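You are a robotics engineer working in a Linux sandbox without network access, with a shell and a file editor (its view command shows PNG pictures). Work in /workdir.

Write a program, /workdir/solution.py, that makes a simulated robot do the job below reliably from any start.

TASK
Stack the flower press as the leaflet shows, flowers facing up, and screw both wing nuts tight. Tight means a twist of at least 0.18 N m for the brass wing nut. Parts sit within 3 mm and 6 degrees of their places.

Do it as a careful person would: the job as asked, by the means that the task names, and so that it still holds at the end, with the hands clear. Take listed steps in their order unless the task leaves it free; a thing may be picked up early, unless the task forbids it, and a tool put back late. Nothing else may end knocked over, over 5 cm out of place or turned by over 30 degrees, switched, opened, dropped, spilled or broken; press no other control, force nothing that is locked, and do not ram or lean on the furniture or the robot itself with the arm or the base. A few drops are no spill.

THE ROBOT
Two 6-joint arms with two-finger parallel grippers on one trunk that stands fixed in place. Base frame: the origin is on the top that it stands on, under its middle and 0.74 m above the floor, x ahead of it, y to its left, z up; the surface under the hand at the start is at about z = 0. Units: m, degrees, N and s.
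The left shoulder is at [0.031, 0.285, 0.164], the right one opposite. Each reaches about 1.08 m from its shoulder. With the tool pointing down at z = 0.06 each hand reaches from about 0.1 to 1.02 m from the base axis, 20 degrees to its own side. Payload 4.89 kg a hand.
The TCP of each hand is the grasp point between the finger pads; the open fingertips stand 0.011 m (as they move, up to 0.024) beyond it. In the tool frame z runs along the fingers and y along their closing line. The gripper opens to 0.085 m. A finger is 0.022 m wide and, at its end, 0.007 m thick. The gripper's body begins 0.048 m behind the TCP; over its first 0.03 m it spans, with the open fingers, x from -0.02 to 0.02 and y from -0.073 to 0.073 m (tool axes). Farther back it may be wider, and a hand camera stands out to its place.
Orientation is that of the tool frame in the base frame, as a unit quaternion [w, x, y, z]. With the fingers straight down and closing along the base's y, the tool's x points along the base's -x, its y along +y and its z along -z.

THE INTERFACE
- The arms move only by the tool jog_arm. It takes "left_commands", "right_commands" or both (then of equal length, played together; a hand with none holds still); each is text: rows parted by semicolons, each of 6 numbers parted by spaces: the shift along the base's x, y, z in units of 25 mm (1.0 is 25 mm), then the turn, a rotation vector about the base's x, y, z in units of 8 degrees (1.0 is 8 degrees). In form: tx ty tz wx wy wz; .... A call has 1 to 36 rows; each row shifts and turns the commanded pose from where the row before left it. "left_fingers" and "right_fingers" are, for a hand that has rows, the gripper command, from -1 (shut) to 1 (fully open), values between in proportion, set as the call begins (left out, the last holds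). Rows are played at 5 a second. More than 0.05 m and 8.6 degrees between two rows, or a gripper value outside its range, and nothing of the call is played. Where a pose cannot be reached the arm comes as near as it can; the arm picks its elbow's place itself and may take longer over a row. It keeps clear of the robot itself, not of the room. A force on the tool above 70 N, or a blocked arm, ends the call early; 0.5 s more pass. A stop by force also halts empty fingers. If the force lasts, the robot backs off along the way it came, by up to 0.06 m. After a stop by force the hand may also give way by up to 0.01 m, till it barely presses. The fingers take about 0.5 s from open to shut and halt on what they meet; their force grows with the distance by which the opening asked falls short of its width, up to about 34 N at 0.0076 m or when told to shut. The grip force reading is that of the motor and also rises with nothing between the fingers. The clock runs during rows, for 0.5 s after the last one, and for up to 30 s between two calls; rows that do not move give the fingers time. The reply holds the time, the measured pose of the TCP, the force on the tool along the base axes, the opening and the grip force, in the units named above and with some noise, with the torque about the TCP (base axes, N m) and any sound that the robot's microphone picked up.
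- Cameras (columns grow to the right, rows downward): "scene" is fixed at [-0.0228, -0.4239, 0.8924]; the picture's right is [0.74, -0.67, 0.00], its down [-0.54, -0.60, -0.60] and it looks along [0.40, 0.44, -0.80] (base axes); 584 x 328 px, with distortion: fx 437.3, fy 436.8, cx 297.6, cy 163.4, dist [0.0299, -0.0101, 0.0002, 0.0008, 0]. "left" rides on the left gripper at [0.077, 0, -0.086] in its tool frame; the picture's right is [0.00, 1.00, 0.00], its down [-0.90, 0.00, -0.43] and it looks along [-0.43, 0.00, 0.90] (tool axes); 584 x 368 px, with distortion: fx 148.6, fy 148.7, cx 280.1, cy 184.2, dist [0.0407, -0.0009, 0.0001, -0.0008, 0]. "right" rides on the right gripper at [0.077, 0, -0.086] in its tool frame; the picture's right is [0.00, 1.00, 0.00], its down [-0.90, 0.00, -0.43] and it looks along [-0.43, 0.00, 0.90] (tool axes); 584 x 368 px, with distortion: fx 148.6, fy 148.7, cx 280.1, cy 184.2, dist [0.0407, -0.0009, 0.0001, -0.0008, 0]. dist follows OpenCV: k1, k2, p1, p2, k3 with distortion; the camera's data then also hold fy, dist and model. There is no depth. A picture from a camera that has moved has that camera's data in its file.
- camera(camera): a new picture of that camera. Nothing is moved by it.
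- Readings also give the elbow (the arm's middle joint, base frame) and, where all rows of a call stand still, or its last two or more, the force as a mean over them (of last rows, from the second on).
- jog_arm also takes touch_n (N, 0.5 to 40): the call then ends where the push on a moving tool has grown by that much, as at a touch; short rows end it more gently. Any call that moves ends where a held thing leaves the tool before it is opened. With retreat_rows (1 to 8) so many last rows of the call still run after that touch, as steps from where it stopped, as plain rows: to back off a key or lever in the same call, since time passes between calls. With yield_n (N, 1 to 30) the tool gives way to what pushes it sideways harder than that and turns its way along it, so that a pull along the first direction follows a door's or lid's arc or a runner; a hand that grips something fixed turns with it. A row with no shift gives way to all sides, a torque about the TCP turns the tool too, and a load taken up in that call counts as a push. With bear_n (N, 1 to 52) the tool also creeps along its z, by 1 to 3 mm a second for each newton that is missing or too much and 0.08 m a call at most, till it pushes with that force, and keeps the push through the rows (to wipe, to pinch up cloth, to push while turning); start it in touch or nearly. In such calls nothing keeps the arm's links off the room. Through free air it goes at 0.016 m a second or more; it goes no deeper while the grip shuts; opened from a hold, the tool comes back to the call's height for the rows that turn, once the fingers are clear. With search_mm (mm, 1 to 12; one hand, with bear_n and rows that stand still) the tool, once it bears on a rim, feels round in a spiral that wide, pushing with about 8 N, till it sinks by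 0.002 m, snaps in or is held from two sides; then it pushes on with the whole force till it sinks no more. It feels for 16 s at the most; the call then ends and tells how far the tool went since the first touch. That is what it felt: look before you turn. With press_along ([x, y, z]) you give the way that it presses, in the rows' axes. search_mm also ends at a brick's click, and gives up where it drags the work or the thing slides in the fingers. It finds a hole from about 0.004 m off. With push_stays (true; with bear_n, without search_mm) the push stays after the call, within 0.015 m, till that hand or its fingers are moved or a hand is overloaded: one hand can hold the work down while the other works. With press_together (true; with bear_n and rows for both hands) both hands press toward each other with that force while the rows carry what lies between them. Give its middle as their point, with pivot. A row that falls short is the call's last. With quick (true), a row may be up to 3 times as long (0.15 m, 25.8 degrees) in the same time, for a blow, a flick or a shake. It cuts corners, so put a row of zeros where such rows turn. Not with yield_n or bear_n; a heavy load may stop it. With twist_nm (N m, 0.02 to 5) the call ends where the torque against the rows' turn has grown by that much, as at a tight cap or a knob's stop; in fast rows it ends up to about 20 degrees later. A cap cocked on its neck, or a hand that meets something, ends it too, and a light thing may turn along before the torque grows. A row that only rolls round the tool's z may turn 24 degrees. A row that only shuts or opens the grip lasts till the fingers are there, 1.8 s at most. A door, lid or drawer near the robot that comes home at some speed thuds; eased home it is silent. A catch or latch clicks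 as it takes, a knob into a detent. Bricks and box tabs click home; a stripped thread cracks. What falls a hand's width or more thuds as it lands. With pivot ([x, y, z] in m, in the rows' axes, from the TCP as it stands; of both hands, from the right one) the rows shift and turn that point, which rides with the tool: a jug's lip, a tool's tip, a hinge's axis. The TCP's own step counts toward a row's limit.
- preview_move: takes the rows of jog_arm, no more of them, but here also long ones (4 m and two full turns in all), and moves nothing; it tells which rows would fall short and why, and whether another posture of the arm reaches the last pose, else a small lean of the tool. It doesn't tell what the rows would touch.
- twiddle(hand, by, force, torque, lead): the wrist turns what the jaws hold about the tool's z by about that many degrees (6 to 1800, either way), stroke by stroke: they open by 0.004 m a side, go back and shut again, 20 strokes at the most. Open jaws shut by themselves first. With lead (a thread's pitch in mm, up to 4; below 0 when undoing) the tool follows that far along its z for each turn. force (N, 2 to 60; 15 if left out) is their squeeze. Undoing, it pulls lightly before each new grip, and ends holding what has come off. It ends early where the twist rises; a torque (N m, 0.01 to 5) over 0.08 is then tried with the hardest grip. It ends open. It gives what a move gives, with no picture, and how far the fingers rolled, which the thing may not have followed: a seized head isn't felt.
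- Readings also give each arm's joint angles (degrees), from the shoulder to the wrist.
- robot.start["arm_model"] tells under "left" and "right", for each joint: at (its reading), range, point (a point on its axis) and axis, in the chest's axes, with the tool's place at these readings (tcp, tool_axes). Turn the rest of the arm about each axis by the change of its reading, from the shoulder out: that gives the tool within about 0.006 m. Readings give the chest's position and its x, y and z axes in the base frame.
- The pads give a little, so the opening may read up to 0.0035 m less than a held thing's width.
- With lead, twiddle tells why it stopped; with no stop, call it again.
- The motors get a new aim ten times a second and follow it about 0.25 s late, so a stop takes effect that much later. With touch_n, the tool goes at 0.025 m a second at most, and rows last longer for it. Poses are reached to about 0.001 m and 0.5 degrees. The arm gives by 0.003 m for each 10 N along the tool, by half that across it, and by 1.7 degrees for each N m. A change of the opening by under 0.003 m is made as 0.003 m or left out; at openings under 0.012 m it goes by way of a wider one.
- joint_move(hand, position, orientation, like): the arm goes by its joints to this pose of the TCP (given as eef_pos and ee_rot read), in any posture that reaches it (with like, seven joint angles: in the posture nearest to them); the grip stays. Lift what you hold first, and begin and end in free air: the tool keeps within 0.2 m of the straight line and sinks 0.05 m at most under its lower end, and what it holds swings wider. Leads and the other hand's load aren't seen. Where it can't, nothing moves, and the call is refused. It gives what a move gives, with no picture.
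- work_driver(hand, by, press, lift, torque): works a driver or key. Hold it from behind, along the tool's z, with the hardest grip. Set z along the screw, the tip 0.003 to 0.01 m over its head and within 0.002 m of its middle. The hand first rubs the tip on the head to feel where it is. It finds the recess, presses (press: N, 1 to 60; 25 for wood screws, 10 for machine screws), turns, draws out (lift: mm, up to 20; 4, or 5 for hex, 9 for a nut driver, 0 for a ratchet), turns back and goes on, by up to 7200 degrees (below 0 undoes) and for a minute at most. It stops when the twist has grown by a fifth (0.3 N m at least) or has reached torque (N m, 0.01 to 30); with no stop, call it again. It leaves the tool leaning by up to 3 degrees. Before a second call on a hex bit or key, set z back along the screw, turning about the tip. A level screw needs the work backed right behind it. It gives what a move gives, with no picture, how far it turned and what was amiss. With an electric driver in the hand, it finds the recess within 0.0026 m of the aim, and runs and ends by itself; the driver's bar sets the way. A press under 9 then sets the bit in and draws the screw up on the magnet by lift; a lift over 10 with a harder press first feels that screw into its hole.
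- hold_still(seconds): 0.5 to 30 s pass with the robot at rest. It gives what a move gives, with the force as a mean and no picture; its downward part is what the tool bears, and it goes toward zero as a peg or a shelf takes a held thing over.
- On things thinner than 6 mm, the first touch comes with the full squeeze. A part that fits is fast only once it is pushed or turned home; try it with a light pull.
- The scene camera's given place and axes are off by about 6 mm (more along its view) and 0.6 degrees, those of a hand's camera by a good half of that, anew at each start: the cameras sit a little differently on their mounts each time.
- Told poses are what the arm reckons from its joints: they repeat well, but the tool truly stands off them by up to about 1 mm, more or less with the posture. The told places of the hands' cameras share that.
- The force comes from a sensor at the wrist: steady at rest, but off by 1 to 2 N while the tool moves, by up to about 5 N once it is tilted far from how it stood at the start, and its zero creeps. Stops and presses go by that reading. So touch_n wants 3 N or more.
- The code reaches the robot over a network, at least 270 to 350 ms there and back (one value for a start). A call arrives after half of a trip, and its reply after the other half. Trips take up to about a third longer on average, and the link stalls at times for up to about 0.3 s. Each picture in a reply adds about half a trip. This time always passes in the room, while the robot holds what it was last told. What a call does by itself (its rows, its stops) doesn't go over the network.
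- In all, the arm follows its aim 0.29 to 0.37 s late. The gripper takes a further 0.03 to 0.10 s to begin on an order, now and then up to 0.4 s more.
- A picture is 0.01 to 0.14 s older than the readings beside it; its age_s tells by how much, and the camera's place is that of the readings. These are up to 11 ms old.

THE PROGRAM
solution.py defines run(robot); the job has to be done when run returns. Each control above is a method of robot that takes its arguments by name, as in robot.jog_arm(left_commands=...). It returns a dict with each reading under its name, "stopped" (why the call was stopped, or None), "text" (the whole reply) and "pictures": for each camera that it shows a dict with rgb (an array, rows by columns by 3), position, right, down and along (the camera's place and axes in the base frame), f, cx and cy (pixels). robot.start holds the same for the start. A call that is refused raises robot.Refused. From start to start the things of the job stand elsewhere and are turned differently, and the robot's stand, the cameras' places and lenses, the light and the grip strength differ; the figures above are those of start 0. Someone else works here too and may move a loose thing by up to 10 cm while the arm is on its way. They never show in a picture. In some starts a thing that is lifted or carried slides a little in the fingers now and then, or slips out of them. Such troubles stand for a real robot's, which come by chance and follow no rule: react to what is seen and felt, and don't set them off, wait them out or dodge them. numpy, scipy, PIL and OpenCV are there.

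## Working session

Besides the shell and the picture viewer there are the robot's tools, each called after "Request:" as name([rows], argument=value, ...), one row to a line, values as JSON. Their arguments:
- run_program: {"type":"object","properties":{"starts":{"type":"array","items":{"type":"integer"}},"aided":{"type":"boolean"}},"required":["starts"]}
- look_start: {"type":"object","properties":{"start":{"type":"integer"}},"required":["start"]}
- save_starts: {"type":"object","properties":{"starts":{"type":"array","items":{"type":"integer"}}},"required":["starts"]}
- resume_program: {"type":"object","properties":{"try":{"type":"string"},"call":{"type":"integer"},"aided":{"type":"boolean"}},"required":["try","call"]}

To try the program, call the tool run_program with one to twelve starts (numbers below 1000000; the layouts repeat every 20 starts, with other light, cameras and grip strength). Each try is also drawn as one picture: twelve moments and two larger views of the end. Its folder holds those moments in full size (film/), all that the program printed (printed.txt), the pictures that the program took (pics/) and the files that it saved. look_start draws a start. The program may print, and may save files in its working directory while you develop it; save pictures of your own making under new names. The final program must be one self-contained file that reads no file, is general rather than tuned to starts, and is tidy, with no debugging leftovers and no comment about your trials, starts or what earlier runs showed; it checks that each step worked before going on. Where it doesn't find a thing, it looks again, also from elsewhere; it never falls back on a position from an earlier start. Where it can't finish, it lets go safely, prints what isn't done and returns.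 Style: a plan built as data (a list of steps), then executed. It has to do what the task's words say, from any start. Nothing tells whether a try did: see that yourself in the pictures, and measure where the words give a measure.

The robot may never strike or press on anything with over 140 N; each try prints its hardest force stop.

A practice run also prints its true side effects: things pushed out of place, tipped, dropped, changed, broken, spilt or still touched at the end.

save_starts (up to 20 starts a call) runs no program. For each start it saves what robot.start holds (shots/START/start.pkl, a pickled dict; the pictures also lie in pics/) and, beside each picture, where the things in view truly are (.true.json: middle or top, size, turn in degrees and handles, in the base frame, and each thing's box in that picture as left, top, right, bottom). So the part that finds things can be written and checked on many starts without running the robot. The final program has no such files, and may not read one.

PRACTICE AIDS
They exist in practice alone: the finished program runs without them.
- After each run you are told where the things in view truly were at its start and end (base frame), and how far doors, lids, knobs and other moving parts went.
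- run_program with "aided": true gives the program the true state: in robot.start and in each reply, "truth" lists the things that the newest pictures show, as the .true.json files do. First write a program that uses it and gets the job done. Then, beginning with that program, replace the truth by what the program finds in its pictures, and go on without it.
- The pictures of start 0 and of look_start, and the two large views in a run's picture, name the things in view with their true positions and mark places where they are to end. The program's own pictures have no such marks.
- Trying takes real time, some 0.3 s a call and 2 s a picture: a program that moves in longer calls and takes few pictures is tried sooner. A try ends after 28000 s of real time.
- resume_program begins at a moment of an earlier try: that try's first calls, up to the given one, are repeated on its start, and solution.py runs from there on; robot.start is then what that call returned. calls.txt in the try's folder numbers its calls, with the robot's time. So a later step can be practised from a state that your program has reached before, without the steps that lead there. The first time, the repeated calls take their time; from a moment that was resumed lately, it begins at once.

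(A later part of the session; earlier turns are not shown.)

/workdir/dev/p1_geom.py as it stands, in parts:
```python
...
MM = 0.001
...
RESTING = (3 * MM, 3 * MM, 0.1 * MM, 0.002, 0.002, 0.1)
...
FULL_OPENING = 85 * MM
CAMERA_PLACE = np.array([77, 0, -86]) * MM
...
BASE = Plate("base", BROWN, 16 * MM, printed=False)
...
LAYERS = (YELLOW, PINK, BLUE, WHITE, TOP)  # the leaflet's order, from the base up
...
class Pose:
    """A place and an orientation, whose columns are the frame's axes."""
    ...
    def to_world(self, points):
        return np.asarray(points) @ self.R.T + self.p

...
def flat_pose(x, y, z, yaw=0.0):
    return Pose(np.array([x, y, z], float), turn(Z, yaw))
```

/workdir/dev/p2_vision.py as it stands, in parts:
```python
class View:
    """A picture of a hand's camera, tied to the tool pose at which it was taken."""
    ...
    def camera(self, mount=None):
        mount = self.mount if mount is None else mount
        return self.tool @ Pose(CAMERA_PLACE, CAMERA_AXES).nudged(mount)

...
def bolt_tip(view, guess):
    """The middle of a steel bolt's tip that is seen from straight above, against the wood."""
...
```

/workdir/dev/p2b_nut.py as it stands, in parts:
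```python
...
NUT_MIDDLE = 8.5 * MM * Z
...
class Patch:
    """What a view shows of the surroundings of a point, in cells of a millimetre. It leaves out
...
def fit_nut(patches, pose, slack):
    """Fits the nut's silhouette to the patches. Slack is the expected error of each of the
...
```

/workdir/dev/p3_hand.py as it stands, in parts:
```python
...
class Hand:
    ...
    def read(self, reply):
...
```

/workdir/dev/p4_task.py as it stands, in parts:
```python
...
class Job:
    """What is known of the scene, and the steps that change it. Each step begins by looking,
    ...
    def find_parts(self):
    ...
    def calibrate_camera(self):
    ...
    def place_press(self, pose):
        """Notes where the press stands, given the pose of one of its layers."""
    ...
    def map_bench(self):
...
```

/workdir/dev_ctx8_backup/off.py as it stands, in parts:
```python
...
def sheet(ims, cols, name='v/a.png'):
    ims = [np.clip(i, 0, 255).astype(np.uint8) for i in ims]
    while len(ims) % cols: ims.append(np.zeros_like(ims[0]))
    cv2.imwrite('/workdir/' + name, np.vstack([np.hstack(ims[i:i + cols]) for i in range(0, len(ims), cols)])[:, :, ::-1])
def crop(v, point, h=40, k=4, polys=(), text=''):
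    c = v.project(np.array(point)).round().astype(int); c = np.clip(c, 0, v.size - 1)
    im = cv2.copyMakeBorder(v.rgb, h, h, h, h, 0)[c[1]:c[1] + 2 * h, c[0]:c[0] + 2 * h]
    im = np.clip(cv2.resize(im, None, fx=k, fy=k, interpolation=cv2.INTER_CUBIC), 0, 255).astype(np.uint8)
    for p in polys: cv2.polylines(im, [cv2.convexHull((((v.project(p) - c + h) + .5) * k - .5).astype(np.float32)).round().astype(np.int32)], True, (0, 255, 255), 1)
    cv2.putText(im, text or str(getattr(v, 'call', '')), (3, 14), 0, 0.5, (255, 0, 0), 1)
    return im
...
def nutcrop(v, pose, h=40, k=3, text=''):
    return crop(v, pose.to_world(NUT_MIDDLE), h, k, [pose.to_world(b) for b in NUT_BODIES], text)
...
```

```bash
cd /workdir; cat dev/p1_geom.py; cat dev/off.py; cat dev/debug.py; cat dev/build.sh; cat dev/x10.py; cat dev/resume.sh; for s in 201 206 207; do echo == $s; cat runs/024_start$s/printed.txt | cut -c1-200; ls runs/024_start$s/pics | wc -l; done
```

```text
"""Stack the flower press as its leaflet shows and screw both wing nuts tight."""
import functools
import itertools
import math
from dataclasses import dataclass, field, replace
from typing import Callable

import cv2
import numpy as np
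from scipy.optimize import least_squares
from scipy.spatial.transform import Rotation

MM = 0.001
X, Y, Z = np.eye(3)

# The kit.
PLATE_SIZE = PLATE_LENGTH, PLATE_WIDTH = 180 * MM, 52 * MM
HOLE_OFFSET, HOLE_RADIUS = 72 * MM, 3.7 * MM
BOSS_RADIUS, BOSS_HEIGHT, WING_THICKNESS = 7.5 * MM, 8.7 * MM, 3.5 * MM
WING_OUTLINE = np.array([[5.5, 0.9], [14.85, 5], [17.3, 16.45], [15.55, 18.6], [11, 18.5],
                         [5.5, 9.3]]) * MM
THREAD_PITCH = 1 * MM
BOARD_SIZE, BOARD_TOP, BASE_SETBACK = (300 * MM, 680 * MM), 11 * MM, 55 * MM
RISER_SIZE, RISER_TOP, RISER_OFFSET = (12 * MM, 42 * MM), 21 * MM, 45 * MM
CLEAT_DEPTH, BOLT_TOP = 10 * MM, 79 * MM
LEAFLET_SLOPE = math.tan(math.radians(27))
WORK_AREA = (0.10, -0.45), (0.62, 0.52)

# Expected errors of a pose before it is fitted: x, y, z and the turns about them.
LEVEL = (10 * MM, 10 * MM, 5 * MM, 1e-4, 1e-4, 0.1)
FREE = (10 * MM, 10 * MM, 5 * MM, 0.05, 0.05, 0.1)
RESTING = (3 * MM, 3 * MM, 0.1 * MM, 0.002, 0.002, 0.1)
IN_HAND = (MM, MM, 0.3 * MM, 0.1, 0.1, 0.1)

# The hand, in its tool frame.
DOWN = np.diag([-1.0, 1.0, -1.0])
FULL_OPENING = 85 * MM
CAMERA_PLACE = np.array([77, 0, -86]) * MM
CAMERA_AXES = np.array([[0, -0.9028, -0.43], [1, 0, 0], [0, -0.43, 0.9028]])


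def turn(axis, degrees):
    """The rotation matrix for a turn about an axis."""
    return Rotation.from_rotvec(unit(axis) * math.radians(degrees)).as_matrix()


def from_rotvec(vector):
    return Rotation.from_rotvec(vector).as_matrix()


def to_rotvec(matrix):
    """The rotation vector of a matrix, in degrees."""
    return Rotation.from_matrix(matrix).as_rotvec(degrees=True)


def unit(vector):
    vector = np.asarray(vector, float)
    return vector / np.maximum(np.linalg.norm(vector, axis=-1, keepdims=True), 1e-12)


def angle_between(one, other):
    return math.degrees(math.acos(np.clip(unit(one) @ unit(other), -1, 1)))


def heading(vector):
    return math.degrees(math.atan2(vector[1], vector[0]))


def wrap(degrees, period=360.0):
    return (degrees + period / 2) % period - period / 2


def tip_reach(opening):
    """How far the fingertips stand beyond the TCP; they swing forward as they shut."""
    swing = 37 * MM - (FULL_OPENING - opening) / 2
    return math.sqrt((57.5 * MM) ** 2 - swing ** 2) - 33 * MM


@dataclass(frozen=True)
class Plate:
    """A layer of the press, with the tint of its front. All backs are plain brown."""
    name: str
    tint: tuple
    thickness: float
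    printed: bool = True


BROWN = (0.21, 0.30)
BASE = Plate("base", BROWN, 16 * MM, printed=False)
YELLOW = Plate("yellow pad", (0.11, 0.60), 8 * MM)
PINK = Plate("pink pad", (0.31, -0.11), 8 * MM)
BLUE = Plate("blue pad", (-0.175, -0.185), 8 * MM)
WHITE = Plate("white pad", (0.02, 0.04), 8 * MM, printed=False)
TOP = Plate("wooden top", BROWN, 12 * MM)
LAYERS = (YELLOW, PINK, BLUE, WHITE, TOP)  # the leaflet's order, from the base up


@dataclass
class Pose:
    """A place and an orientation, whose columns are the frame's axes."""
    p: np.ndarray
    R: np.ndarray = field(default_factory=lambda: np.eye(3))

    def __matmul__(self, other):
        return Pose(self.p + self.R @ other.p, self.R @ other.R)

    def inverse(self):
        return Pose(-self.R.T @ self.p, self.R.T)

    def to_world(self, points):
        return np.asarray(points) @ self.R.T + self.p

    def to_local(self, points):
        return (np.asarray(points) - self.p) @ self.R

    def nudged(self, step):
        """Shifted by step[:3] and turned about its own origin by step[3:] (radians)."""
        return Pose(self.p + step[:3], from_rotvec(step[3:]) @ self.R)

    def shifted(self, shift):
        return Pose(self.p + shift, self.R)

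    def advanced(self, distance):
        """Shifted along its own z."""
        return self.shifted(distance * self.R[:, 2])

    def at_height(self, z):
        return Pose(np.array([self.p[0], self.p[1], z]), self.R)

    @property
    def yaw(self):
        return heading(self.R[:, 0])

    @property
    def tilt(self):
        return angle_between(self.R[:, 2], Z)


def flat_pose(x, y, z, yaw=0.0):
    return Pose(np.array([x, y, z], float), turn(Z, yaw))


import pickle, glob, time, sys
for _f in sorted(glob.glob('/workdir/dev/p[0-9]*.py')): exec(compile(open(_f).read(), _f, 'exec'))
np.set_printoptions(precision=2, suppress=True, linewidth=200)
def log(*a): print(*a)
def load_views(run):
    f = open(glob.glob(f'/workdir/runs/{run}*/views.pkl')[0], 'rb'); out = []
    while True:
        try: d = pickle.load(f)
        except EOFError: return out
        v = View.__new__(View); v.__dict__.update(d); v.rgb = d['rgb'].astype(np.float32); v.tool = Pose(*d['tool']); out.append(v)
def sheet(ims, cols, name='v/a.png'):
    ims = [np.clip(i, 0, 255).astype(np.uint8) for i in ims]
    while len(ims) % cols: ims.append(np.zeros_like(ims[0]))
    cv2.imwrite('/workdir/' + name, np.vstack([np.hstack(ims[i:i + cols]) for i in range(0, len(ims), cols)])[:, :, ::-1])
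def crop(v, point, h=40, k=4, polys=(), text=''):
    c = v.project(np.array(point)).round().astype(int); c = np.clip(c, 0, v.size - 1)
    im = cv2.copyMakeBorder(v.rgb, h, h, h, h, 0)[c[1]:c[1] + 2 * h, c[0]:c[0] + 2 * h]
    im = np.clip(cv2.resize(im, None, fx=k, fy=k, interpolation=cv2.INTER_CUBIC), 0, 255).astype(np.uint8)
    for p in polys: cv2.polylines(im, [cv2.convexHull((((v.project(p) - c + h) + .5) * k - .5).astype(np.float32)).round().astype(np.int32)], True, (0, 255, 255), 1)
    cv2.putText(im, text or str(getattr(v, 'call', '')), (3, 14), 0, 0.5, (255, 0, 0), 1)
    return im
def views004(s, side, tag):
    M = pickle.load(open('/workdir/dev/mounts.pkl', 'rb')); out = []
    for d in pickle.load(open(f'/workdir/runs/004_start{s}/log.pkl', 'rb')):
        if d['side'] == side and d['tag'] == tag:
            v = View(d['pic'], d['p'], d['w'], M[s, side]); v.truth = d['truth']; out.append(v)
    return out
def nutcrop(v, pose, h=40, k=3, text=''):
    return crop(v, pose.to_world(NUT_MIDDLE), h, k, [pose.to_world(b) for b in NUT_BODIES], text)
def nutinfo(p):
    return 'c %s axis head %.0f tilt %.1f roll %.1f spanhead %.0f low %.1f' % (p.to_world(9.4*MM*Z)*1000, heading(p.R[:,2]), p.tilt, math.degrees(math.asin(p.R[2,0])), p.yaw, p.to_world(NUT_POINTS)[:,2].min()*1000)
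def load_job(run, step, nth=0):
    class R0: start=pickle.load(open('/workdir/shots/0/start.pkl','rb'))
    def _bench(d):
        b = Bench.__new__(Bench); b.__dict__.update(d); return b
    r=[l.rstrip('\n').split('\t') for l in open(glob.glob(f'/workdir/runs/{run}*/states.txt')[0]) if step in l.split('\t')[1]][nth]
    j=Job(R0); j.hand.mount[:]=eval(r[2]); j.__dict__.update(eval(r[3],globals(),{'_bench':_bench}))
    if 'stack_top' in j.__dict__ and j.__dict__['stack_top']>0.07: j.stacked=[BASE,*LAYERS]
    return j
import pickle as _pickle, sys as _sys
_LOG = open('dev_log.txt', 'w'); _VIEWS = open('views.pkl', 'wb'); _N = [0, 0]
def _fmt(a):
    if isinstance(a, np.ndarray): return '[' + ' '.join('%.4f' % v if abs(v) < 1 else '%.2f' % v for v in a.ravel()) + ']'
    if isinstance(a, (float, np.floating)): return '%.4g' % a
    if isinstance(a, Pose): return 'P(%s yaw %.1f tilt %.1f)' % (_fmt(a.p), a.yaw, a.tilt)
    if isinstance(a, (list, tuple)): return '(' + ' '.join(_fmt(v) for v in a) + ')'
    return str(a)
def log(*a):
    _LOG.write('#%d ' % _N[0] + ' '.join(_fmt(v) for v in a) + '\n'); _LOG.flush()
class _Spy:
    def __init__(s, r): s._r = r; s.clock = 0; s.start = r.start; s.truth = r.start.get('truth')
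    def __getattr__(s, n):
        f = getattr(s._r, n)
        if not callable(f) or isinstance(f, type): return f
        def g(**k):
            _N[0] += 1
            r = f(**k)
            if 'truth' in r: s.truth = r['truth']
            if r.get('stopped') and 'as much as was asked' not in r['stopped']: log('  STOP', n, r['stopped'][:250])
            extra = [l for l in r['text'].split('\n') if not l.startswith(('left', 'right', 'chest', 'clock', 'taken', 'stopped', 'truth', 'every row', 'stops so far', 'head pan'))]
            if extra and n != 'preview_move': log('  TEXT', n, ' | '.join(extra)[:400])
            s.clock = r.get('clock', getattr(s, 'clock', 0))
            return r
        return g
_look = Hand.look
def _look2(self):
    v = _look(self)
    d = dict(v.__dict__); d['rgb'] = v.rgb.astype(np.uint8); d['tool'] = (v.tool.p, v.tool.R); d['mount'] = v.mount.copy()
    d['call'] = _N[0]; d['by'] = _sys._getframe(1).f_code.co_name + '<' + _sys._getframe(2).f_code.co_name; d['truth'] = getattr(self.robot, 'truth', None)
    _pickle.dump(d, _VIEWS); _VIEWS.flush()
    return v
Hand.look = _look2
def nut_truth(robot): return [(t['centre'], t['yaw'], t['tilt']) for t in (robot.truth or []) if 'nut' in t['name']]
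def resumed(robot, mount, bolts, top):
    robot = _Spy(robot)
    if 'arm_model' not in robot.start:
        robot.start = dict(robot.start, arm_model={'left': {'point': [[0.06, 0.42, 0]]}, 'right': {'point': [[0.06, -0.42, 0]]}})
    j = Job(robot); j.hand.mount[:] = np.array(mount) / 1000
    j.bolts = [np.array([*b, BOLT_TOP]) for b in bolts]; j.stack_top = top
    j.places[BASE] = flat_pose(*np.mean(j.bolts, axis=0)[:2], 0.027, heading(j.bolts[1] - j.bolts[0]))
    return robot, j
def nutinfo(p):
    return 'c %s axis head %.0f tilt %.1f roll %.1f span %.0f low %.1f' % (np.round(p.to_world(9.4*MM*Z)*1000, 1), heading(p.R[:,2]), p.tilt, math.degrees(math.asin(p.R[2,0])), p.yaw, p.to_world(NUT_POINTS)[:,2].min()*1000)

def _save_state(job, name):
    d = {k: v for k, v in job.__dict__.items() if k not in ('hand', 'idle', 'overview', 'tried')}
    def enc(o):
        if isinstance(o, Pose): return 'Pose(np.array(%r), np.array(%r))' % (o.p.round(6).tolist(), o.R.round(8).tolist())
        if isinstance(o, np.ndarray): return 'np.array(%r)' % o.round(7).tolist()
        if isinstance(o, Plate): return {BASE: 'BASE', YELLOW: 'YELLOW', PINK: 'PINK', BLUE: 'BLUE', WHITE: 'WHITE', TOP: 'TOP'}[o]
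        if isinstance(o, Bench): return '_bench(%s)' % enc(o.__dict__)
        if isinstance(o, dict): return '{' + ','.join(enc(k) + ':' + enc(v) for k, v in o.items()) + '}'
        if isinstance(o, tuple): return '(' + ''.join(enc(v) + ',' for v in o) + ')'
        if isinstance(o, list): return '[' + ','.join(enc(v) for v in o) + ']'
        if isinstance(o, np.floating): return repr(float(o))
        return repr(o)
    with open('states.txt', 'a') as f: f.write('%d\t%s\t%s\t%s\n' % (_N[0], name, enc(job.hand.mount), enc(d)))
def _bench(d):
    b = Bench.__new__(Bench); b.__dict__.update(d); return b
_succeeds = succeeds
def succeeds(robot, name, action, *a):
    if a and isinstance(a[0], Job):
        a[0].hand.rest(); _save_state(a[0], name)
    return _succeeds(robot, name, action, *a)
_run = run
def run(robot): _run(_Spy(robot))
def _resume(robot, call, name, mount, d):
    robot = _Spy(robot); _N[0] = call
    j = Job(robot); j.hand.mount[:] = mount; j.__dict__.update(d)
    j.homes = j.homes or dict(j.places)
    k = [s.name for s in PLAN].index(name)
    print([s.name for s in execute(robot, j, PLAN[k:])])
def plate_truth(robot, plate):
    key = 'top' if plate is TOP else plate.name.split()[0]
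    return [(t['centre'], t['yaw'], t['tilt']) for t in (robot.truth or []) if key in t['name']]
#!/bin/bash
# build.sh X : dev build with debug + dev/X.py as the run()
cd /workdir; cat dev/p[0-9]*.py dev/debug.py dev/$1.py > solution.py; python3 -m py_compile solution.py

_hover = Job.hover_plate; _drops = {}; _rng = []
def _r(self):
    if not _rng: _rng.append(np.random.default_rng(int(abs(self.hand.mount[0]) * 1e9)))
    return _rng[0]
def _hover2(self, plate, held, seat):
    rng = _r(self)
    if plate not in _drops: _drops[plate] = int(rng.random() < 0.7)
    if _drops[plate]:
        _drops[plate] -= 1
        home = self.homes[plate].p
        f = rng.uniform(0.55, 0.98)
        pose = seat.at_height(BOLT_TOP + plate.thickness + 20 * MM)
        pose = pose.shifted((home - seat.p) * [1, 1, 0] * (1 - f)) @ held.inverse()
        self.travel(pose, height=pose.p[2])
        self.taken_from = None
        self.hand.grip(62 * MM); self.hand.rest(); self.hand.look()
        log("DROP", plate.name, f, plate_truth(self.hand.robot, plate), self.places[BASE].p)
        raise Trouble("test drop")
    return _hover(self, plate, held, seat)
Job.hover_plate = _hover2
_set_down = Job.set_down
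def _set_down2(self, held, axes, place):
    rng, key = _r(self), len(self.turned)
    if key not in _drops: _drops[key] = int(rng.random() < 0.7)
    if _drops[key]:
        _drops[key] -= 1
        f = rng.uniform(0.2, 1.0)
        p = self.hand.pose.p * (1 - f) + place * f
        self.travel(downward(*p[:2], 0.15, lean_and_yaw(axes)[1]))
        self.taken_from = None
        self.hand.grip(62 * MM); self.hand.rest(); self.hand.hold = self.hand.robot.hold_still(seconds=2); self.hand.look()
        log("DROP nut", f, nut_truth(self.hand.robot), self.places[BASE].p)
        raise Trouble("test drop")
    return _set_down(self, held, axes, place)
Job.set_down = _set_down2
#!/bin/bash
# resume.sh RUN:CALL [RUN:CALL ...] : builds a solution that resumes at these step starts (CALL = number of a STEP line in dev_log)
cd /workdir; python3 - "$@" <<'P'
import sys,glob
out=['def run(robot):','    cases=[']
for a in sys.argv[1:]:
    run,call=a.split(':'); d=glob.glob('runs/%s*/'%run)[0]
    rows=[l.rstrip('\n').split('\t') for l in open(d+'states.txt')]
    r=min((x for x in rows if 'let go' not in x[1]),key=lambda x:abs(int(x[0])-int(call)))
    t=[float(l.split()[1]) for l in open(d+'calls.txt') if l.split()[0]==r[0]][0]
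    out.append('      (%r, lambda: _resume(robot, %s, %r, %s, %s)),'%(t,*r)); print(run,'call',r[0],r[1],t)
out+=['    ]','    min(cases,key=lambda c:abs(c[0]-robot.start["clock"]))[1]()']
open('dev/res.py','w').write('\n'.join(out)+'\n')
P
dev/build.sh res
== 201
screw the first wing nut tight: the part slipped out of the fingers
screw the first wing nut tight: no loose wing nut is in sight
screw the first wing nut tight: no loose wing nut is in sight
screw the first wing nut tight: no loose wing nut is in sight
screw the first wing nut tight: no loose wing nut is in sight
screw the first wing nut tight: no loose wing nut is in sight
screw the first wing nut tight: no loose wing nut is in sight
screw the first wing nut tight: no loose wing nut is in sight
screw the first wing nut tight: no loose wing nut is in sight
screw the first wing nut tight: no loose wing nut is in sight
screw the first wing nut tight: no loose wing nut is in sight
screw the first wing nut tight: no loose wing nut is in sight
Not done: screw the first wing nut tight; screw the second wing nut tight; check the second wing nut; check the first wing nut; take the hand away
634
== 206
screw the first wing nut tight: the part slipped out of the fingers
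screw the first wing nut tight: no loose wing nut is in sight
screw the first wing nut tight: no loose wing nut is in sight
screw the first wing nut tight: no loose wing nut is in sight
screw the first wing nut tight: no loose wing nut is in sight
screw the first wing nut tight: no loose wing nut is in sight
screw the first wing nut tight: no loose wing nut is in sight
screw the first wing nut tight: no loose wing nut is in sight
screw the first wing nut tight: no loose wing nut is in sight
screw the first wing nut tight: no loose wing nut is in sight
screw the first wing nut tight: no loose wing nut is in sight
screw the first wing nut tight: no loose wing nut is in sight
Not done: screw the first wing nut tight; screw the second wing nut tight; check the second wing nut; check the first wing nut; take the hand away
636
== 207
stack the yellow pad: the part slipped out of the fingers
nut 1: 0.28 N m after 6.1 turns
screw the second wing nut tight: the part slipped out of the fingers
screw the second wing nut tight: the part slipped out of the fingers
screw the second wing nut tight: the nut did not stay on its bolt
screw the second wing nut tight: the jaws did not close on the part as expected
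screw the second wing nut tight: the hand was stopped: stopped in row 1 (right hand): the force on the tool changed by as much as was asked; the commanded pose now lies on the row's line, as far along
nut 2: 0.29 N m after 6.2 turns
check the second wing nut: the nut is not down on the press
check the second wing nut: the nut is not down on the press
check the second wing nut: the nut is not down on the press
check the second wing nut: the nut is not down on the press
check the second wing nut: the nut is not down on the press
check the second wing nut: the nut is not down on the press
check the second wing nut: the nut is not down on the press
check the second wing nut: the nut is not down on the press
check the second wing nut: the nut is not down on the press
check the second wing nut: the nut is not down on the press
check the second wing nut: the nut is not down on the press
check the second wing nut: the nut is not down on the press
Not done: check the second wing nut; check the first wing nut; take the hand away
276
```

```bash
cd /workdir; ls runs/024_start207; head -c 1500 runs/024_start207/calls.txt; ls runs/024_start207/pics | head -20; cat runs/024_start207/pics/$(ls runs/024_start207/pics | grep json | sed -n 6p); ls runs/024_start207/pics | sort -n | tail -40 | tr '\n' ' '
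```

```text
calls.txt
film
film.png
pics
printed.txt
solution.py
1 3.4 s jog_arm
2 7.0 s jog_arm
3 9.0 s jog_arm
4 10.4 s jog_arm
5 10.8 s camera
6 13.7 s jog_arm
7 15.1 s jog_arm
8 15.4 s camera
9 18.6 s jog_arm
10 19.9 s jog_arm
11 20.3 s camera
12 25.6 s jog_arm
13 27.0 s jog_arm
14 27.3 s camera
15 31.1 s jog_arm
16 32.4 s jog_arm
17 32.8 s camera
18 35.5 s jog_arm
19 36.9 s jog_arm
20 37.2 s camera
21 41.0 s jog_arm
22 42.4 s jog_arm
23 42.8 s camera
24 48.5 s jog_arm
25 49.9 s jog_arm
26 50.3 s camera
27 54.2 s jog_arm
28 55.6 s jog_arm
29 56.0 s camera
30 58.7 s jog_arm
31 60.1 s jog_arm
32 60.5 s camera
33 68.4 s jog_arm
34 69.8 s jog_arm
35 70.2 s camera
36 76.5 s jog_arm
37 77.8 s jog_arm
38 78.2 s camera
39 84.4 s jog_arm
40 85.8 s jog_arm
41 86.2 s camera
42 92.4 s jog_arm
43 93.8 s jog_arm
44 94.2 s camera
45 101.3 s jog_arm
46 102.7 s jog_arm
47 103.0 s camera
48 106.6 s jog_arm
49 107.9 s jog_arm
50 108.3 s camera
51 110.3 s jog_arm
52 111.7 s jog_arm
53 112.1 s camera
54 114.0 s jog_arm
55 115.4 s jog_arm
56 116.9 s jog_arm
57 118.3 s jog_arm
58 120.3 s jog_arm
59 121.7 s jog_arm
60 123.0 s jog_arm
61 124.4 s jog_arm
62 125.8 s jog_arm
63 127.9 s jog_arm
64 131.0 s jog_arm
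65 132.4 s jog_arm
66 133.8 s jog_arm
67 135.1 s jog_arm
68 138.3 s jog_arm
69 139.7 s jog_arm
70 140.0 s camera
71 143.6 s jog_arm
72 144.9 s jog_arm
73 145.3 s camera
74 149.0 s jog_arm
75 150.4 s jog_arm
76 150.7 s camera
77 161.4 s jog_arm
78 162.8 s jog_arm
79 163.2 s camera
80 166.1 s jog_arm
81 167.5 s jog_arm
82 167.9 s camera
83 170.9 s jog_arm
8000_left.json
000_left.png
000_right.json
000_right.png
000_scene.json
000_scene.png
006_right.json
006_right.png
010_right.json
010_right.png
014_right.json
014_right.png
018_right.json
018_right.png
022_right.json
022_right.png
026_right.json
026_right.png
030_right.json
030_right.png
{"position": [0.3027, 0.272, 0.3257], "right": [-0.0002, 1.0, -0.0006], "down": [0.9008, 0.0004, 0.4342], "along": [0.4343, -0.0005, -0.9008], "f": 148.6, "cx": 280.1, "cy": 184.2, "fy": 148.7, "dist": [0.0407, -0.0009, 0.0001, -0.0008, 0], "model": "radial", "age_s": 0.049}708_right.json 708_right.png 711_right.json 711_right.png 714_right.json 714_right.png 717_right.json 717_right.png 726_right.json 726_right.png 730_right.json 730_right.png 742_right.json 742_right.png 750_right.json 750_right.png 935_right.json 935_right.png 941_right.json 941_right.png 947_right.json 947_right.png 953_right.json 953_right.png 959_right.json 959_right.png 965_right.json 965_right.png 972_right.json 972_right.png 978_right.json 978_right.png 984_right.json 984_right.png 990_right.json 990_right.png 996_right.json 996_right.png 1002_right.json 1002_right.png 
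```

```bash
cd /workdir; cat > dev/picjob.py <<'E'
# offline: Views and a Job from the pictures of a run made with the final build
exec(open('/workdir/dev/off.py').read())
import json, os
def log(*a): pass
def pic_views(run, mount):
    out = []
    for f in sorted(glob.glob(f'/workdir/runs/{run}/pics/*_right.json'), key=lambda f: int(os.path.basename(f).split('_')[0]))[1:]:
        d = json.load(open(f)); d['rgb'] = cv2.imread(f[:-4] + 'png')[:, :, ::-1]
        v = View(d, np.zeros(3), FULL_OPENING, mount)
        v.tool = Pose(np.array(d['position']) - v.tool.R @ CAMERA_PLACE, v.tool.R)
        v.call = int(os.path.basename(f).split('_')[0]); out.append(v)
    return out
def pic_job(run):
    class R0: start = pickle.load(open('/workdir/shots/0/start.pkl', 'rb'))
    j = Job(R0); views = pic_views(run, j.hand.mount); it = iter(views)
    shift = np.array([0.38, 0.05, 0.24]) - views[1].tool.p
    j.look_from = lambda *a, **k: next(it)
    j.find_parts(); j.calibrate_camera(); j.map_bench()
    for plate in LAYERS:
        j.bench.blocks.pop(plate); j.stacked.append(plate)
    j.place_press(j.places[BASE])
    return j, views
E
cat > /tmp/a.py <<'E'
exec(open('/workdir/dev/picjob.py').read())
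j, V = pic_job('024_start207')
print(j.hand.mount*1000, np.array(j.bolts)*1000)
ims=[]
for v in V[-20:]:
    eye=v.camera().p
    k=int(np.argmin([np.linalg.norm((eye-b)[:2]) for b in j.bolts]))
    b=j.bolts[k]
    trials=[flat_pose(*b[:2],0.071,yaw) for yaw in range(0,180,10)]
    patch=Patch(v,trials[0].to_world(NUT_MIDDLE),j.bench)
    nut,ov=fit_nut([patch],max(trials,key=patch.overlap),RESTING)
    print(v.call,k,(eye-b)*1000,(nut.p-b)*1000,nut.yaw,ov)
    if v.call in (750,935,941,1002):
        ims.append(nutcrop(v,nut,40,4)); ims.append(cv2.resize(np.dstack([patch.brass*255]*3),(320,320),interpolation=0))
sheet(ims,4)
E
python3 /tmp/a.py
```

```text
[-0.63 -2.09  3.69 -1.35 -8.28  6.65] [[265.68  18.96  79.  ]
 [265.84 162.96  79.  ]]
708 0 [-23.9   18.69 140.41] [ 9.26 -1.82 -8.  ] -4.339586892019928 0.7517996459864936
711 1 [-76.98 -55.86 140.12] [ 0.41  0.32 -8.  ] 30.789190875980136 0.07228502575179141
714 1 [-27.48  17.83 140.41] [ 0.38 -2.91 -8.  ] 130.71869696523854 0.07310040729222962
717 1 [ 21.2   22.36 132.21] [ 0.16 -0.7  -8.  ] 140.26145638783387 0.01616596973370208
726 1 [ 20.4   22.76 107.71] [ 0.11 -0.81 -8.  ] 150.17881037288257 0.010821456854499693
730 1 [ 76.82  36.68 119.81] [-2.76 -7.53 -7.99] 37.99897671274926 0.6524514590567425
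742 1 [  8.45  -2.25 117.81] [11.12 -0.51 -7.99] 12.55211479044842 0.467862189379204
750 1 [  9.64  -1.53 117.7 ] [10.96 -0.79 -7.99] 8.566781764229152 0.44024641918407825
935 1 [  9.33  -1.05 118.5 ] [ 2.5 -1.3 -8. ] 6.762809525384459 0.7337105062641742
941 1 [  9.13  -0.45 118.3 ] [ 2.74 -1.31 -8.  ] 6.077515348165819 0.6959838775668965
947 1 [  8.46  -1.25 118.42] [ 2.95 -1.3  -8.  ] 7.030094500200214 0.7374120405430836
953 1 [  8.36  -0.75 118.22] [ 2.99 -1.48 -8.01] 6.357306340488069 0.700037531084365
959 1 [  9.93  -0.44 118.6 ] [ 2.97 -1.42 -8.  ] 7.090350597522299 0.7151273145745543
965 1 [  9.23  -0.95 118.1 ] [ 3.22 -1.29 -8.01] 7.069619698889681 0.720607373636888
972 1 [  8.66  -1.05 118.42] [ 2.84 -1.28 -8.  ] 7.150508013646814 0.7439450715615139
978 1 [  9.05  -1.12 117.71] [ 2.88 -1.41 -8.  ] 6.842215033813707 0.6957584681436694
984 1 [  9.53  -0.66 118.3 ] [ 2.78 -1.38 -8.01] 6.296240558914386 0.7032579229092238
990 1 [  7.76  -0.75 117.81] [ 2.69 -1.55 -8.01] 6.7878144670886 0.7185756972843285
996 1 [  9.35  -1.13 118.11] [ 2.77 -1.61 -8.01] 6.243397809011073 0.7378226932075495
1002 1 [  8.55  -1.33 118.01] [ 2.93 -1.41 -8.01] 6.756946764030397 0.7262255678756345
```

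```bash
cd /workdir; cat > /tmp/a.py <<'E'
exec(open('/workdir/dev/picjob.py').read())
j, V = pic_job('024_start207')
ims=[]
for v in V:
    if v.call>560 and v.call<940:
        b=j.bolts[1]; eye=v.camera().p
        print(v.call,(eye-b)*1000, v.tool.yaw)
        ims.append(crop(v,b,45,2,[b+np.array([[3*math.cos(a),3*math.sin(a),0] for a in np.arange(0,6.3,.5)])*MM]))
sheet(ims,8)
E
python3 /tmp/a.py
```

```text
563 [-65.32  -3.46 131.01] -179.91956166151581
566 [-17.59  69.41 130.82] 110.12201122502131
569 [  4.72  80.53 123.67] 96.93844630594845
583 [ -23.56 -124.58  132.51] -109.68165138730478
586 [-76.21 -53.66 132.72] 179.67933672755538
589 [-27.98  18.33 132.81] 110.27920929416928
592 [ 75.95 -43.05 126.41] 4.946171664522026
605 [ 76.35 -44.15 100.61] 4.958268415415787
609 [ 74.02  40.09 119.22] 27.952475107235667
620 [  9.13   3.26 117.7 ] -89.87536861056083
626 [  7.75   2.55 118.51] -89.88436296378374
629 [  8.55   2.85 118.21] -89.88980439896937
632 [  8.69   2.9  118.5 ] 89.84550347673871
635 [  38.99 -333.17  243.02] 179.928537395228
639 [  38.09 -112.57  243.42] 179.93543880122283
642 [ 37.78 105.65 243.41] 179.89572515703438
645 [-14.68 -63.59 130.9 ] -110.15279229052888
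648 [-67.8    6.25 131.51] -179.60443202227543
651 [-19.5   79.33 131.22] 109.84283029330864
654 [ 29.38  88.32 130.11] 73.86716370736349
675 [ -24.88 -123.52  133.  ] -109.99630957484528
678 [-76.3  -53.97 132.42] -179.51296622252912
681 [-27.99  19.01 132.92] 109.85515862935594
684 [ 14.59  22.44 133.21] 78.04021369225202
701 [ 12.44   0.36 119.01] -89.80596471766412
704 [ 10.07   0.3  118.21] 90.08460045195261
708 [ -24.06 -125.31  140.41] -110.32504960587084
711 [-76.98 -55.86 140.12] -179.55797161494925
714 [-27.48  17.83 140.41] 110.03215700840084
717 [ 21.2   22.36 132.21] 77.56602235878776
726 [ 20.4   22.76 107.71] 77.57823086512444
730 [ 76.82  36.68 119.81] 28.067676069338223
742 [  8.45  -2.25 117.81] -90.25418302675249
750 [  9.64  -1.53 117.7 ] -89.94801708539376
935 [  9.33  -1.05 118.5 ] -90.0783215735103
```

View /workdir/v/a.png

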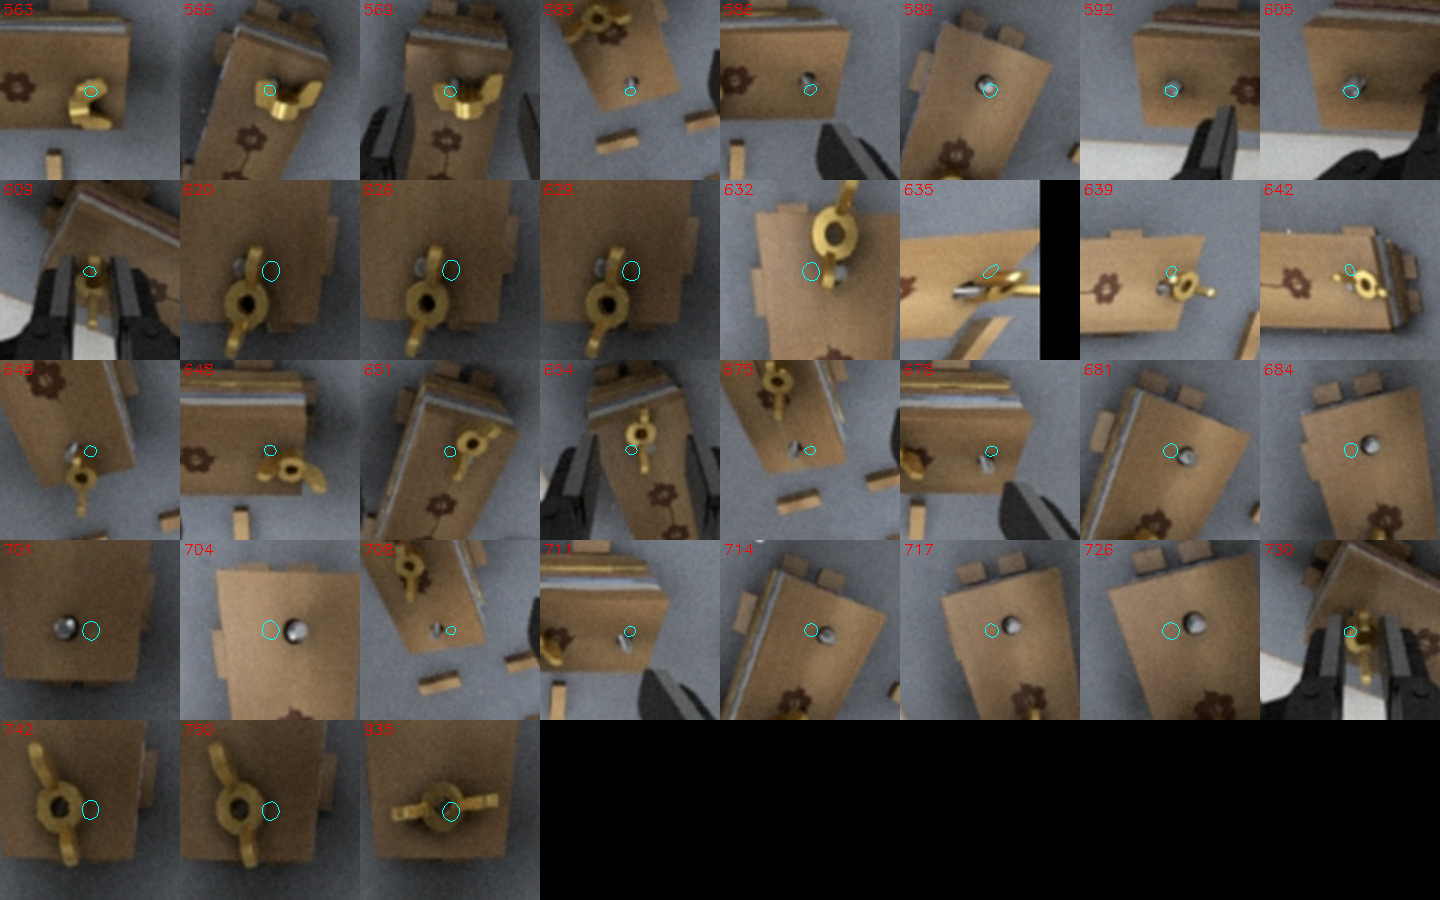

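```bash
cd /workdir; cat > /tmp/a.py <<'E'
exec(open('/workdir/dev/picjob.py').read())
j, V = pic_job('024_start207')
ims=[]
for v in V:
    if v.call>470 and v.call<625:
        b=j.bolts[1]; eye=v.camera().p
        print(v.call,(eye-b)*1000, v.tool.yaw, bolt_tip(v,b) is not None and (bolt_tip(v,b)-b)*1000 if np.linalg.norm((eye-b)[:2])<.015 else '')
        ims.append(crop(v,b,45,2,[b+np.array([[3*math.cos(a),3*math.sin(a),0] for a in np.arange(0,6.3,.5)])*MM]))
sheet(ims,8)
E
python3 /tmp/a.py
```

```text
471 [  39.08 -113.15  243.01] 179.66027933593855 
474 [ 38.1  106.82 243.43] -179.82076011194403 
477 [  78.53 -338.7   114.01] -109.87461529573842 
480 [  26.3  -270.16  113.02] -179.69350177837111 
484 [  74.91 -195.98  112.82] 109.69852159942722 
487 [ 168.33 -318.57   64.36] -46.08803338301568 
502 [  1.84   1.25 119.2 ] -89.82505992771357 [1.2  0.41 0.  ]
506 [  1.57   1.29 117.21] 89.99105657695662 [1.3  0.87 0.  ]
509 [  79.15 -339.22  113.92] -110.24456176984101 
512 [  28.41 -269.64  113.31] -179.82333429178487 
515 [  77.6  -196.17  113.42] 109.99207913929135 
518 [ 156.34 -344.83   65.05] -47.018549111685644 
535 [  1.84   0.94 118.7 ] -90.22743974334882 [7.79 2.4  0.  ]
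538 [  1.78   0.89 118.11] 90.13129475449796 [7.49 2.75 0.  ]
541 [  82.72 -352.52  114.2 ] -109.85055650128221 
544 [  29.2  -283.57  113.02] -179.83330891076426 
547 [  77.13 -210.39  112.61] 109.86665774569695 
550 [  37.58 -334.05  243.21] -179.97185533048756 
554 [  38.09 -113.85  243.21] -179.98264539571664 
557 [ 39.07 108.02 243.22] 179.508026471427 
560 [-12.57 -73.98 131.61] -109.78519379054744 
563 [-65.32  -3.46 131.01] -179.91956166151581 
566 [-17.59  69.41 130.82] 110.12201122502131 
569 [  4.72  80.53 123.67] 96.93844630594845 
583 [ -23.56 -124.58  132.51] -109.68165138730478 
586 [-76.21 -53.66 132.72] 179.67933672755538 
589 [-27.98  18.33 132.81] 110.27920929416928 
592 [ 75.95 -43.05 126.41] 4.946171664522026 
605 [ 76.35 -44.15 100.61] 4.958268415415787 
609 [ 74.02  40.09 119.22] 27.952475107235667 
620 [  9.13   3.26 117.7 ] -89.87536861056083 False
```

View /workdir/v/a.png

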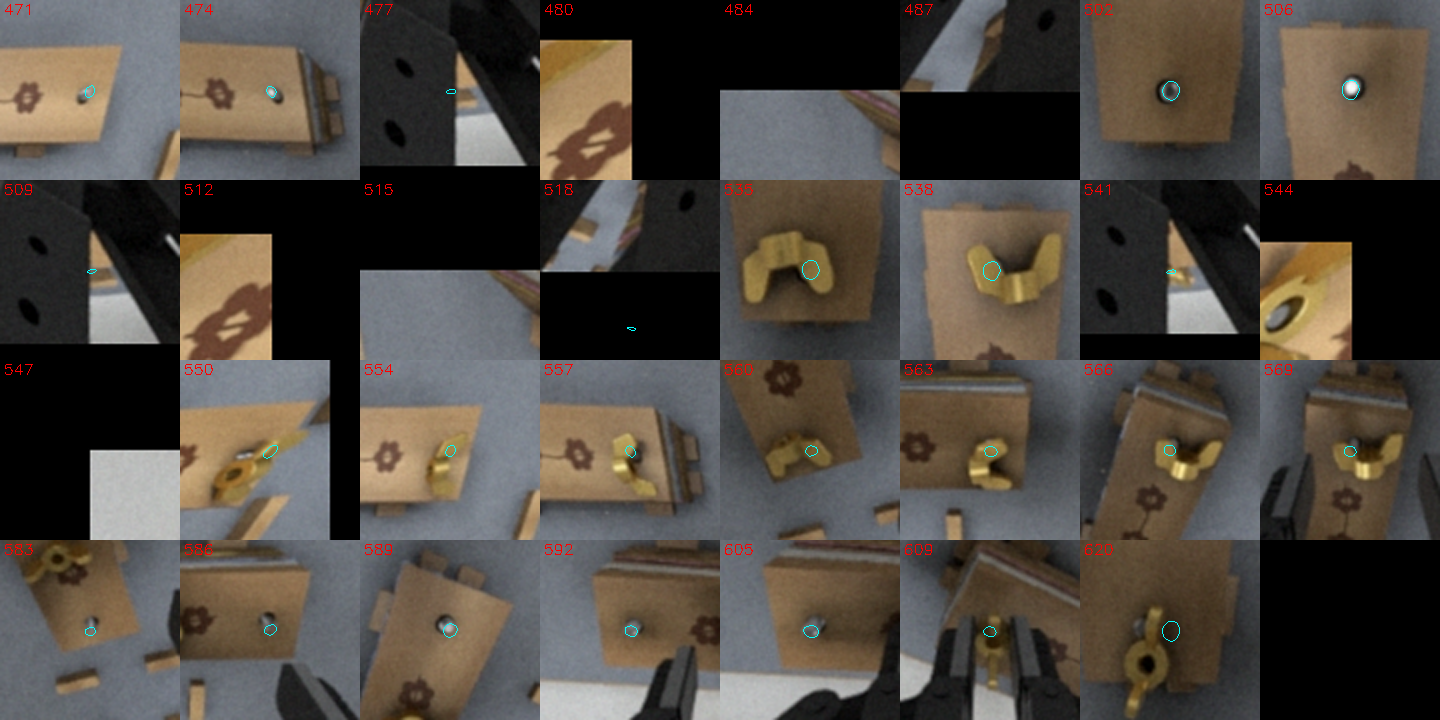

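```bash
cd /workdir; cat dev/sub.py; cat dev/t_nutreg.py; cat > /tmp/a.py <<'E'
exec(open('/workdir/dev/picjob.py').read())
ims=[]
for run,c in (('024_start201',(0.2665,0.1225)),('024_start206',(0.271,0.128))):
    j, V = pic_job(run)
    c=np.array([*c,0.08])
    near=[v for v in V if v.call>380 and np.linalg.norm(v.tool.p[:2]-c[:2])<0.02][:8]
    for v in near:
        print(run,v.call,v.tool.p*1000,v.tool.yaw); ims.append(crop(v,c,45,2))
sheet(ims,8)
E
python3 /tmp/a.py
```

```text
def sub(f, pairs):
    f='/workdir/dev/'+f
    s=open(f).read()
    for a,b in pairs:
        if isinstance(a,tuple):
            assert s.count(a[0])==1,(f,a,s.count(a[0]))
            i=s.index(a[0]); k=s.index(a[1],i) if a[1] else len(s); s=s[:i]+b+s[k:]
        else:
            assert s.count(a)==1,(f,a,s.count(a)); s=s.replace(a,b)
    open(f,'w').write(s)
exec(open('/workdir/dev/t_near.py').read())
for run in sys.argv[1].split(','):
    V=load_views(run); n=0
    for l in open(glob.glob(f'/workdir/runs/{run}*/dev_log.txt')[0]):
        m=re.match(r'#(\d+) nut c \[ *(\S+) +(\S+) +(\S+) *\].* tilt (\S+) .* low \S+ (\S+) ',l)
        if not m: continue
        n+=1
        if n>int(sys.argv[2]): break
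        c=int(m[1]); j=job_at(run,c); vs=[v for v in V if v.call<=c][-3:]; j.bench.mark_nuts([])
        g=np.array([float(m[k]) for k in (2,3,4)])*MM
        tr=min(((np.array(t['centre']),t['tilt']) for v in vs for t in v.truth if 'nut' in t['name']),key=lambda t:np.linalg.norm(t[0]-g))
        t0=time.time(); nut,ov=find_nut(vs,g+[0.003,-0.003,0],j.bench)
        print(run[-3:],c,'truth',tr[0]*1000,tr[1],'| old ov',m[6],'tilt',m[5],'| new',nut and ('ov %.2f tilt %.0f err %.1f'%(ov,nut.tilt,1000*np.linalg.norm(nut.to_world(9.4*MM*Z)-tr[0]))),'%.1fs'%(time.time()-t0))
024_start201 387 [264.98 116.94 128.6 ] -109.62608565842093
024_start201 390 [265.66 116.78 128.06] 179.85754043177553
024_start201 393 [265.69 116.35 128.31] 109.9798134291647
024_start201 406 [263.85 108.49 129.31] -110.26739943301527
024_start201 409 [264.48 109.03 129.62] 179.99932410630055
024_start201 412 [265.02 109.19 129.54] 109.87304613899474
024_start201 425 [268.35 134.94 127.94] -110.1475358820645
024_start201 428 [267.99 134.53 127.71] -179.8273412693946
024_start206 389 [272.09 132.73 128.14] -110.17189604668056
024_start206 392 [271.5  132.89 128.1 ] -179.59054874213214
024_start206 395 [271.45 132.69 128.33] 109.90118338265039
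024_start206 408 [271.65 128.04 126.5 ] -110.11911981001148
024_start206 411 [271.53 128.7  128.04] -179.69632502803805
024_start206 414 [271.16 128.54 128.02] 109.8035818557692
024_start206 427 [273.1  129.22 128.21] -109.88374310374967
024_start206 430 [273.43 128.37 128.15] 179.9958703585167
```

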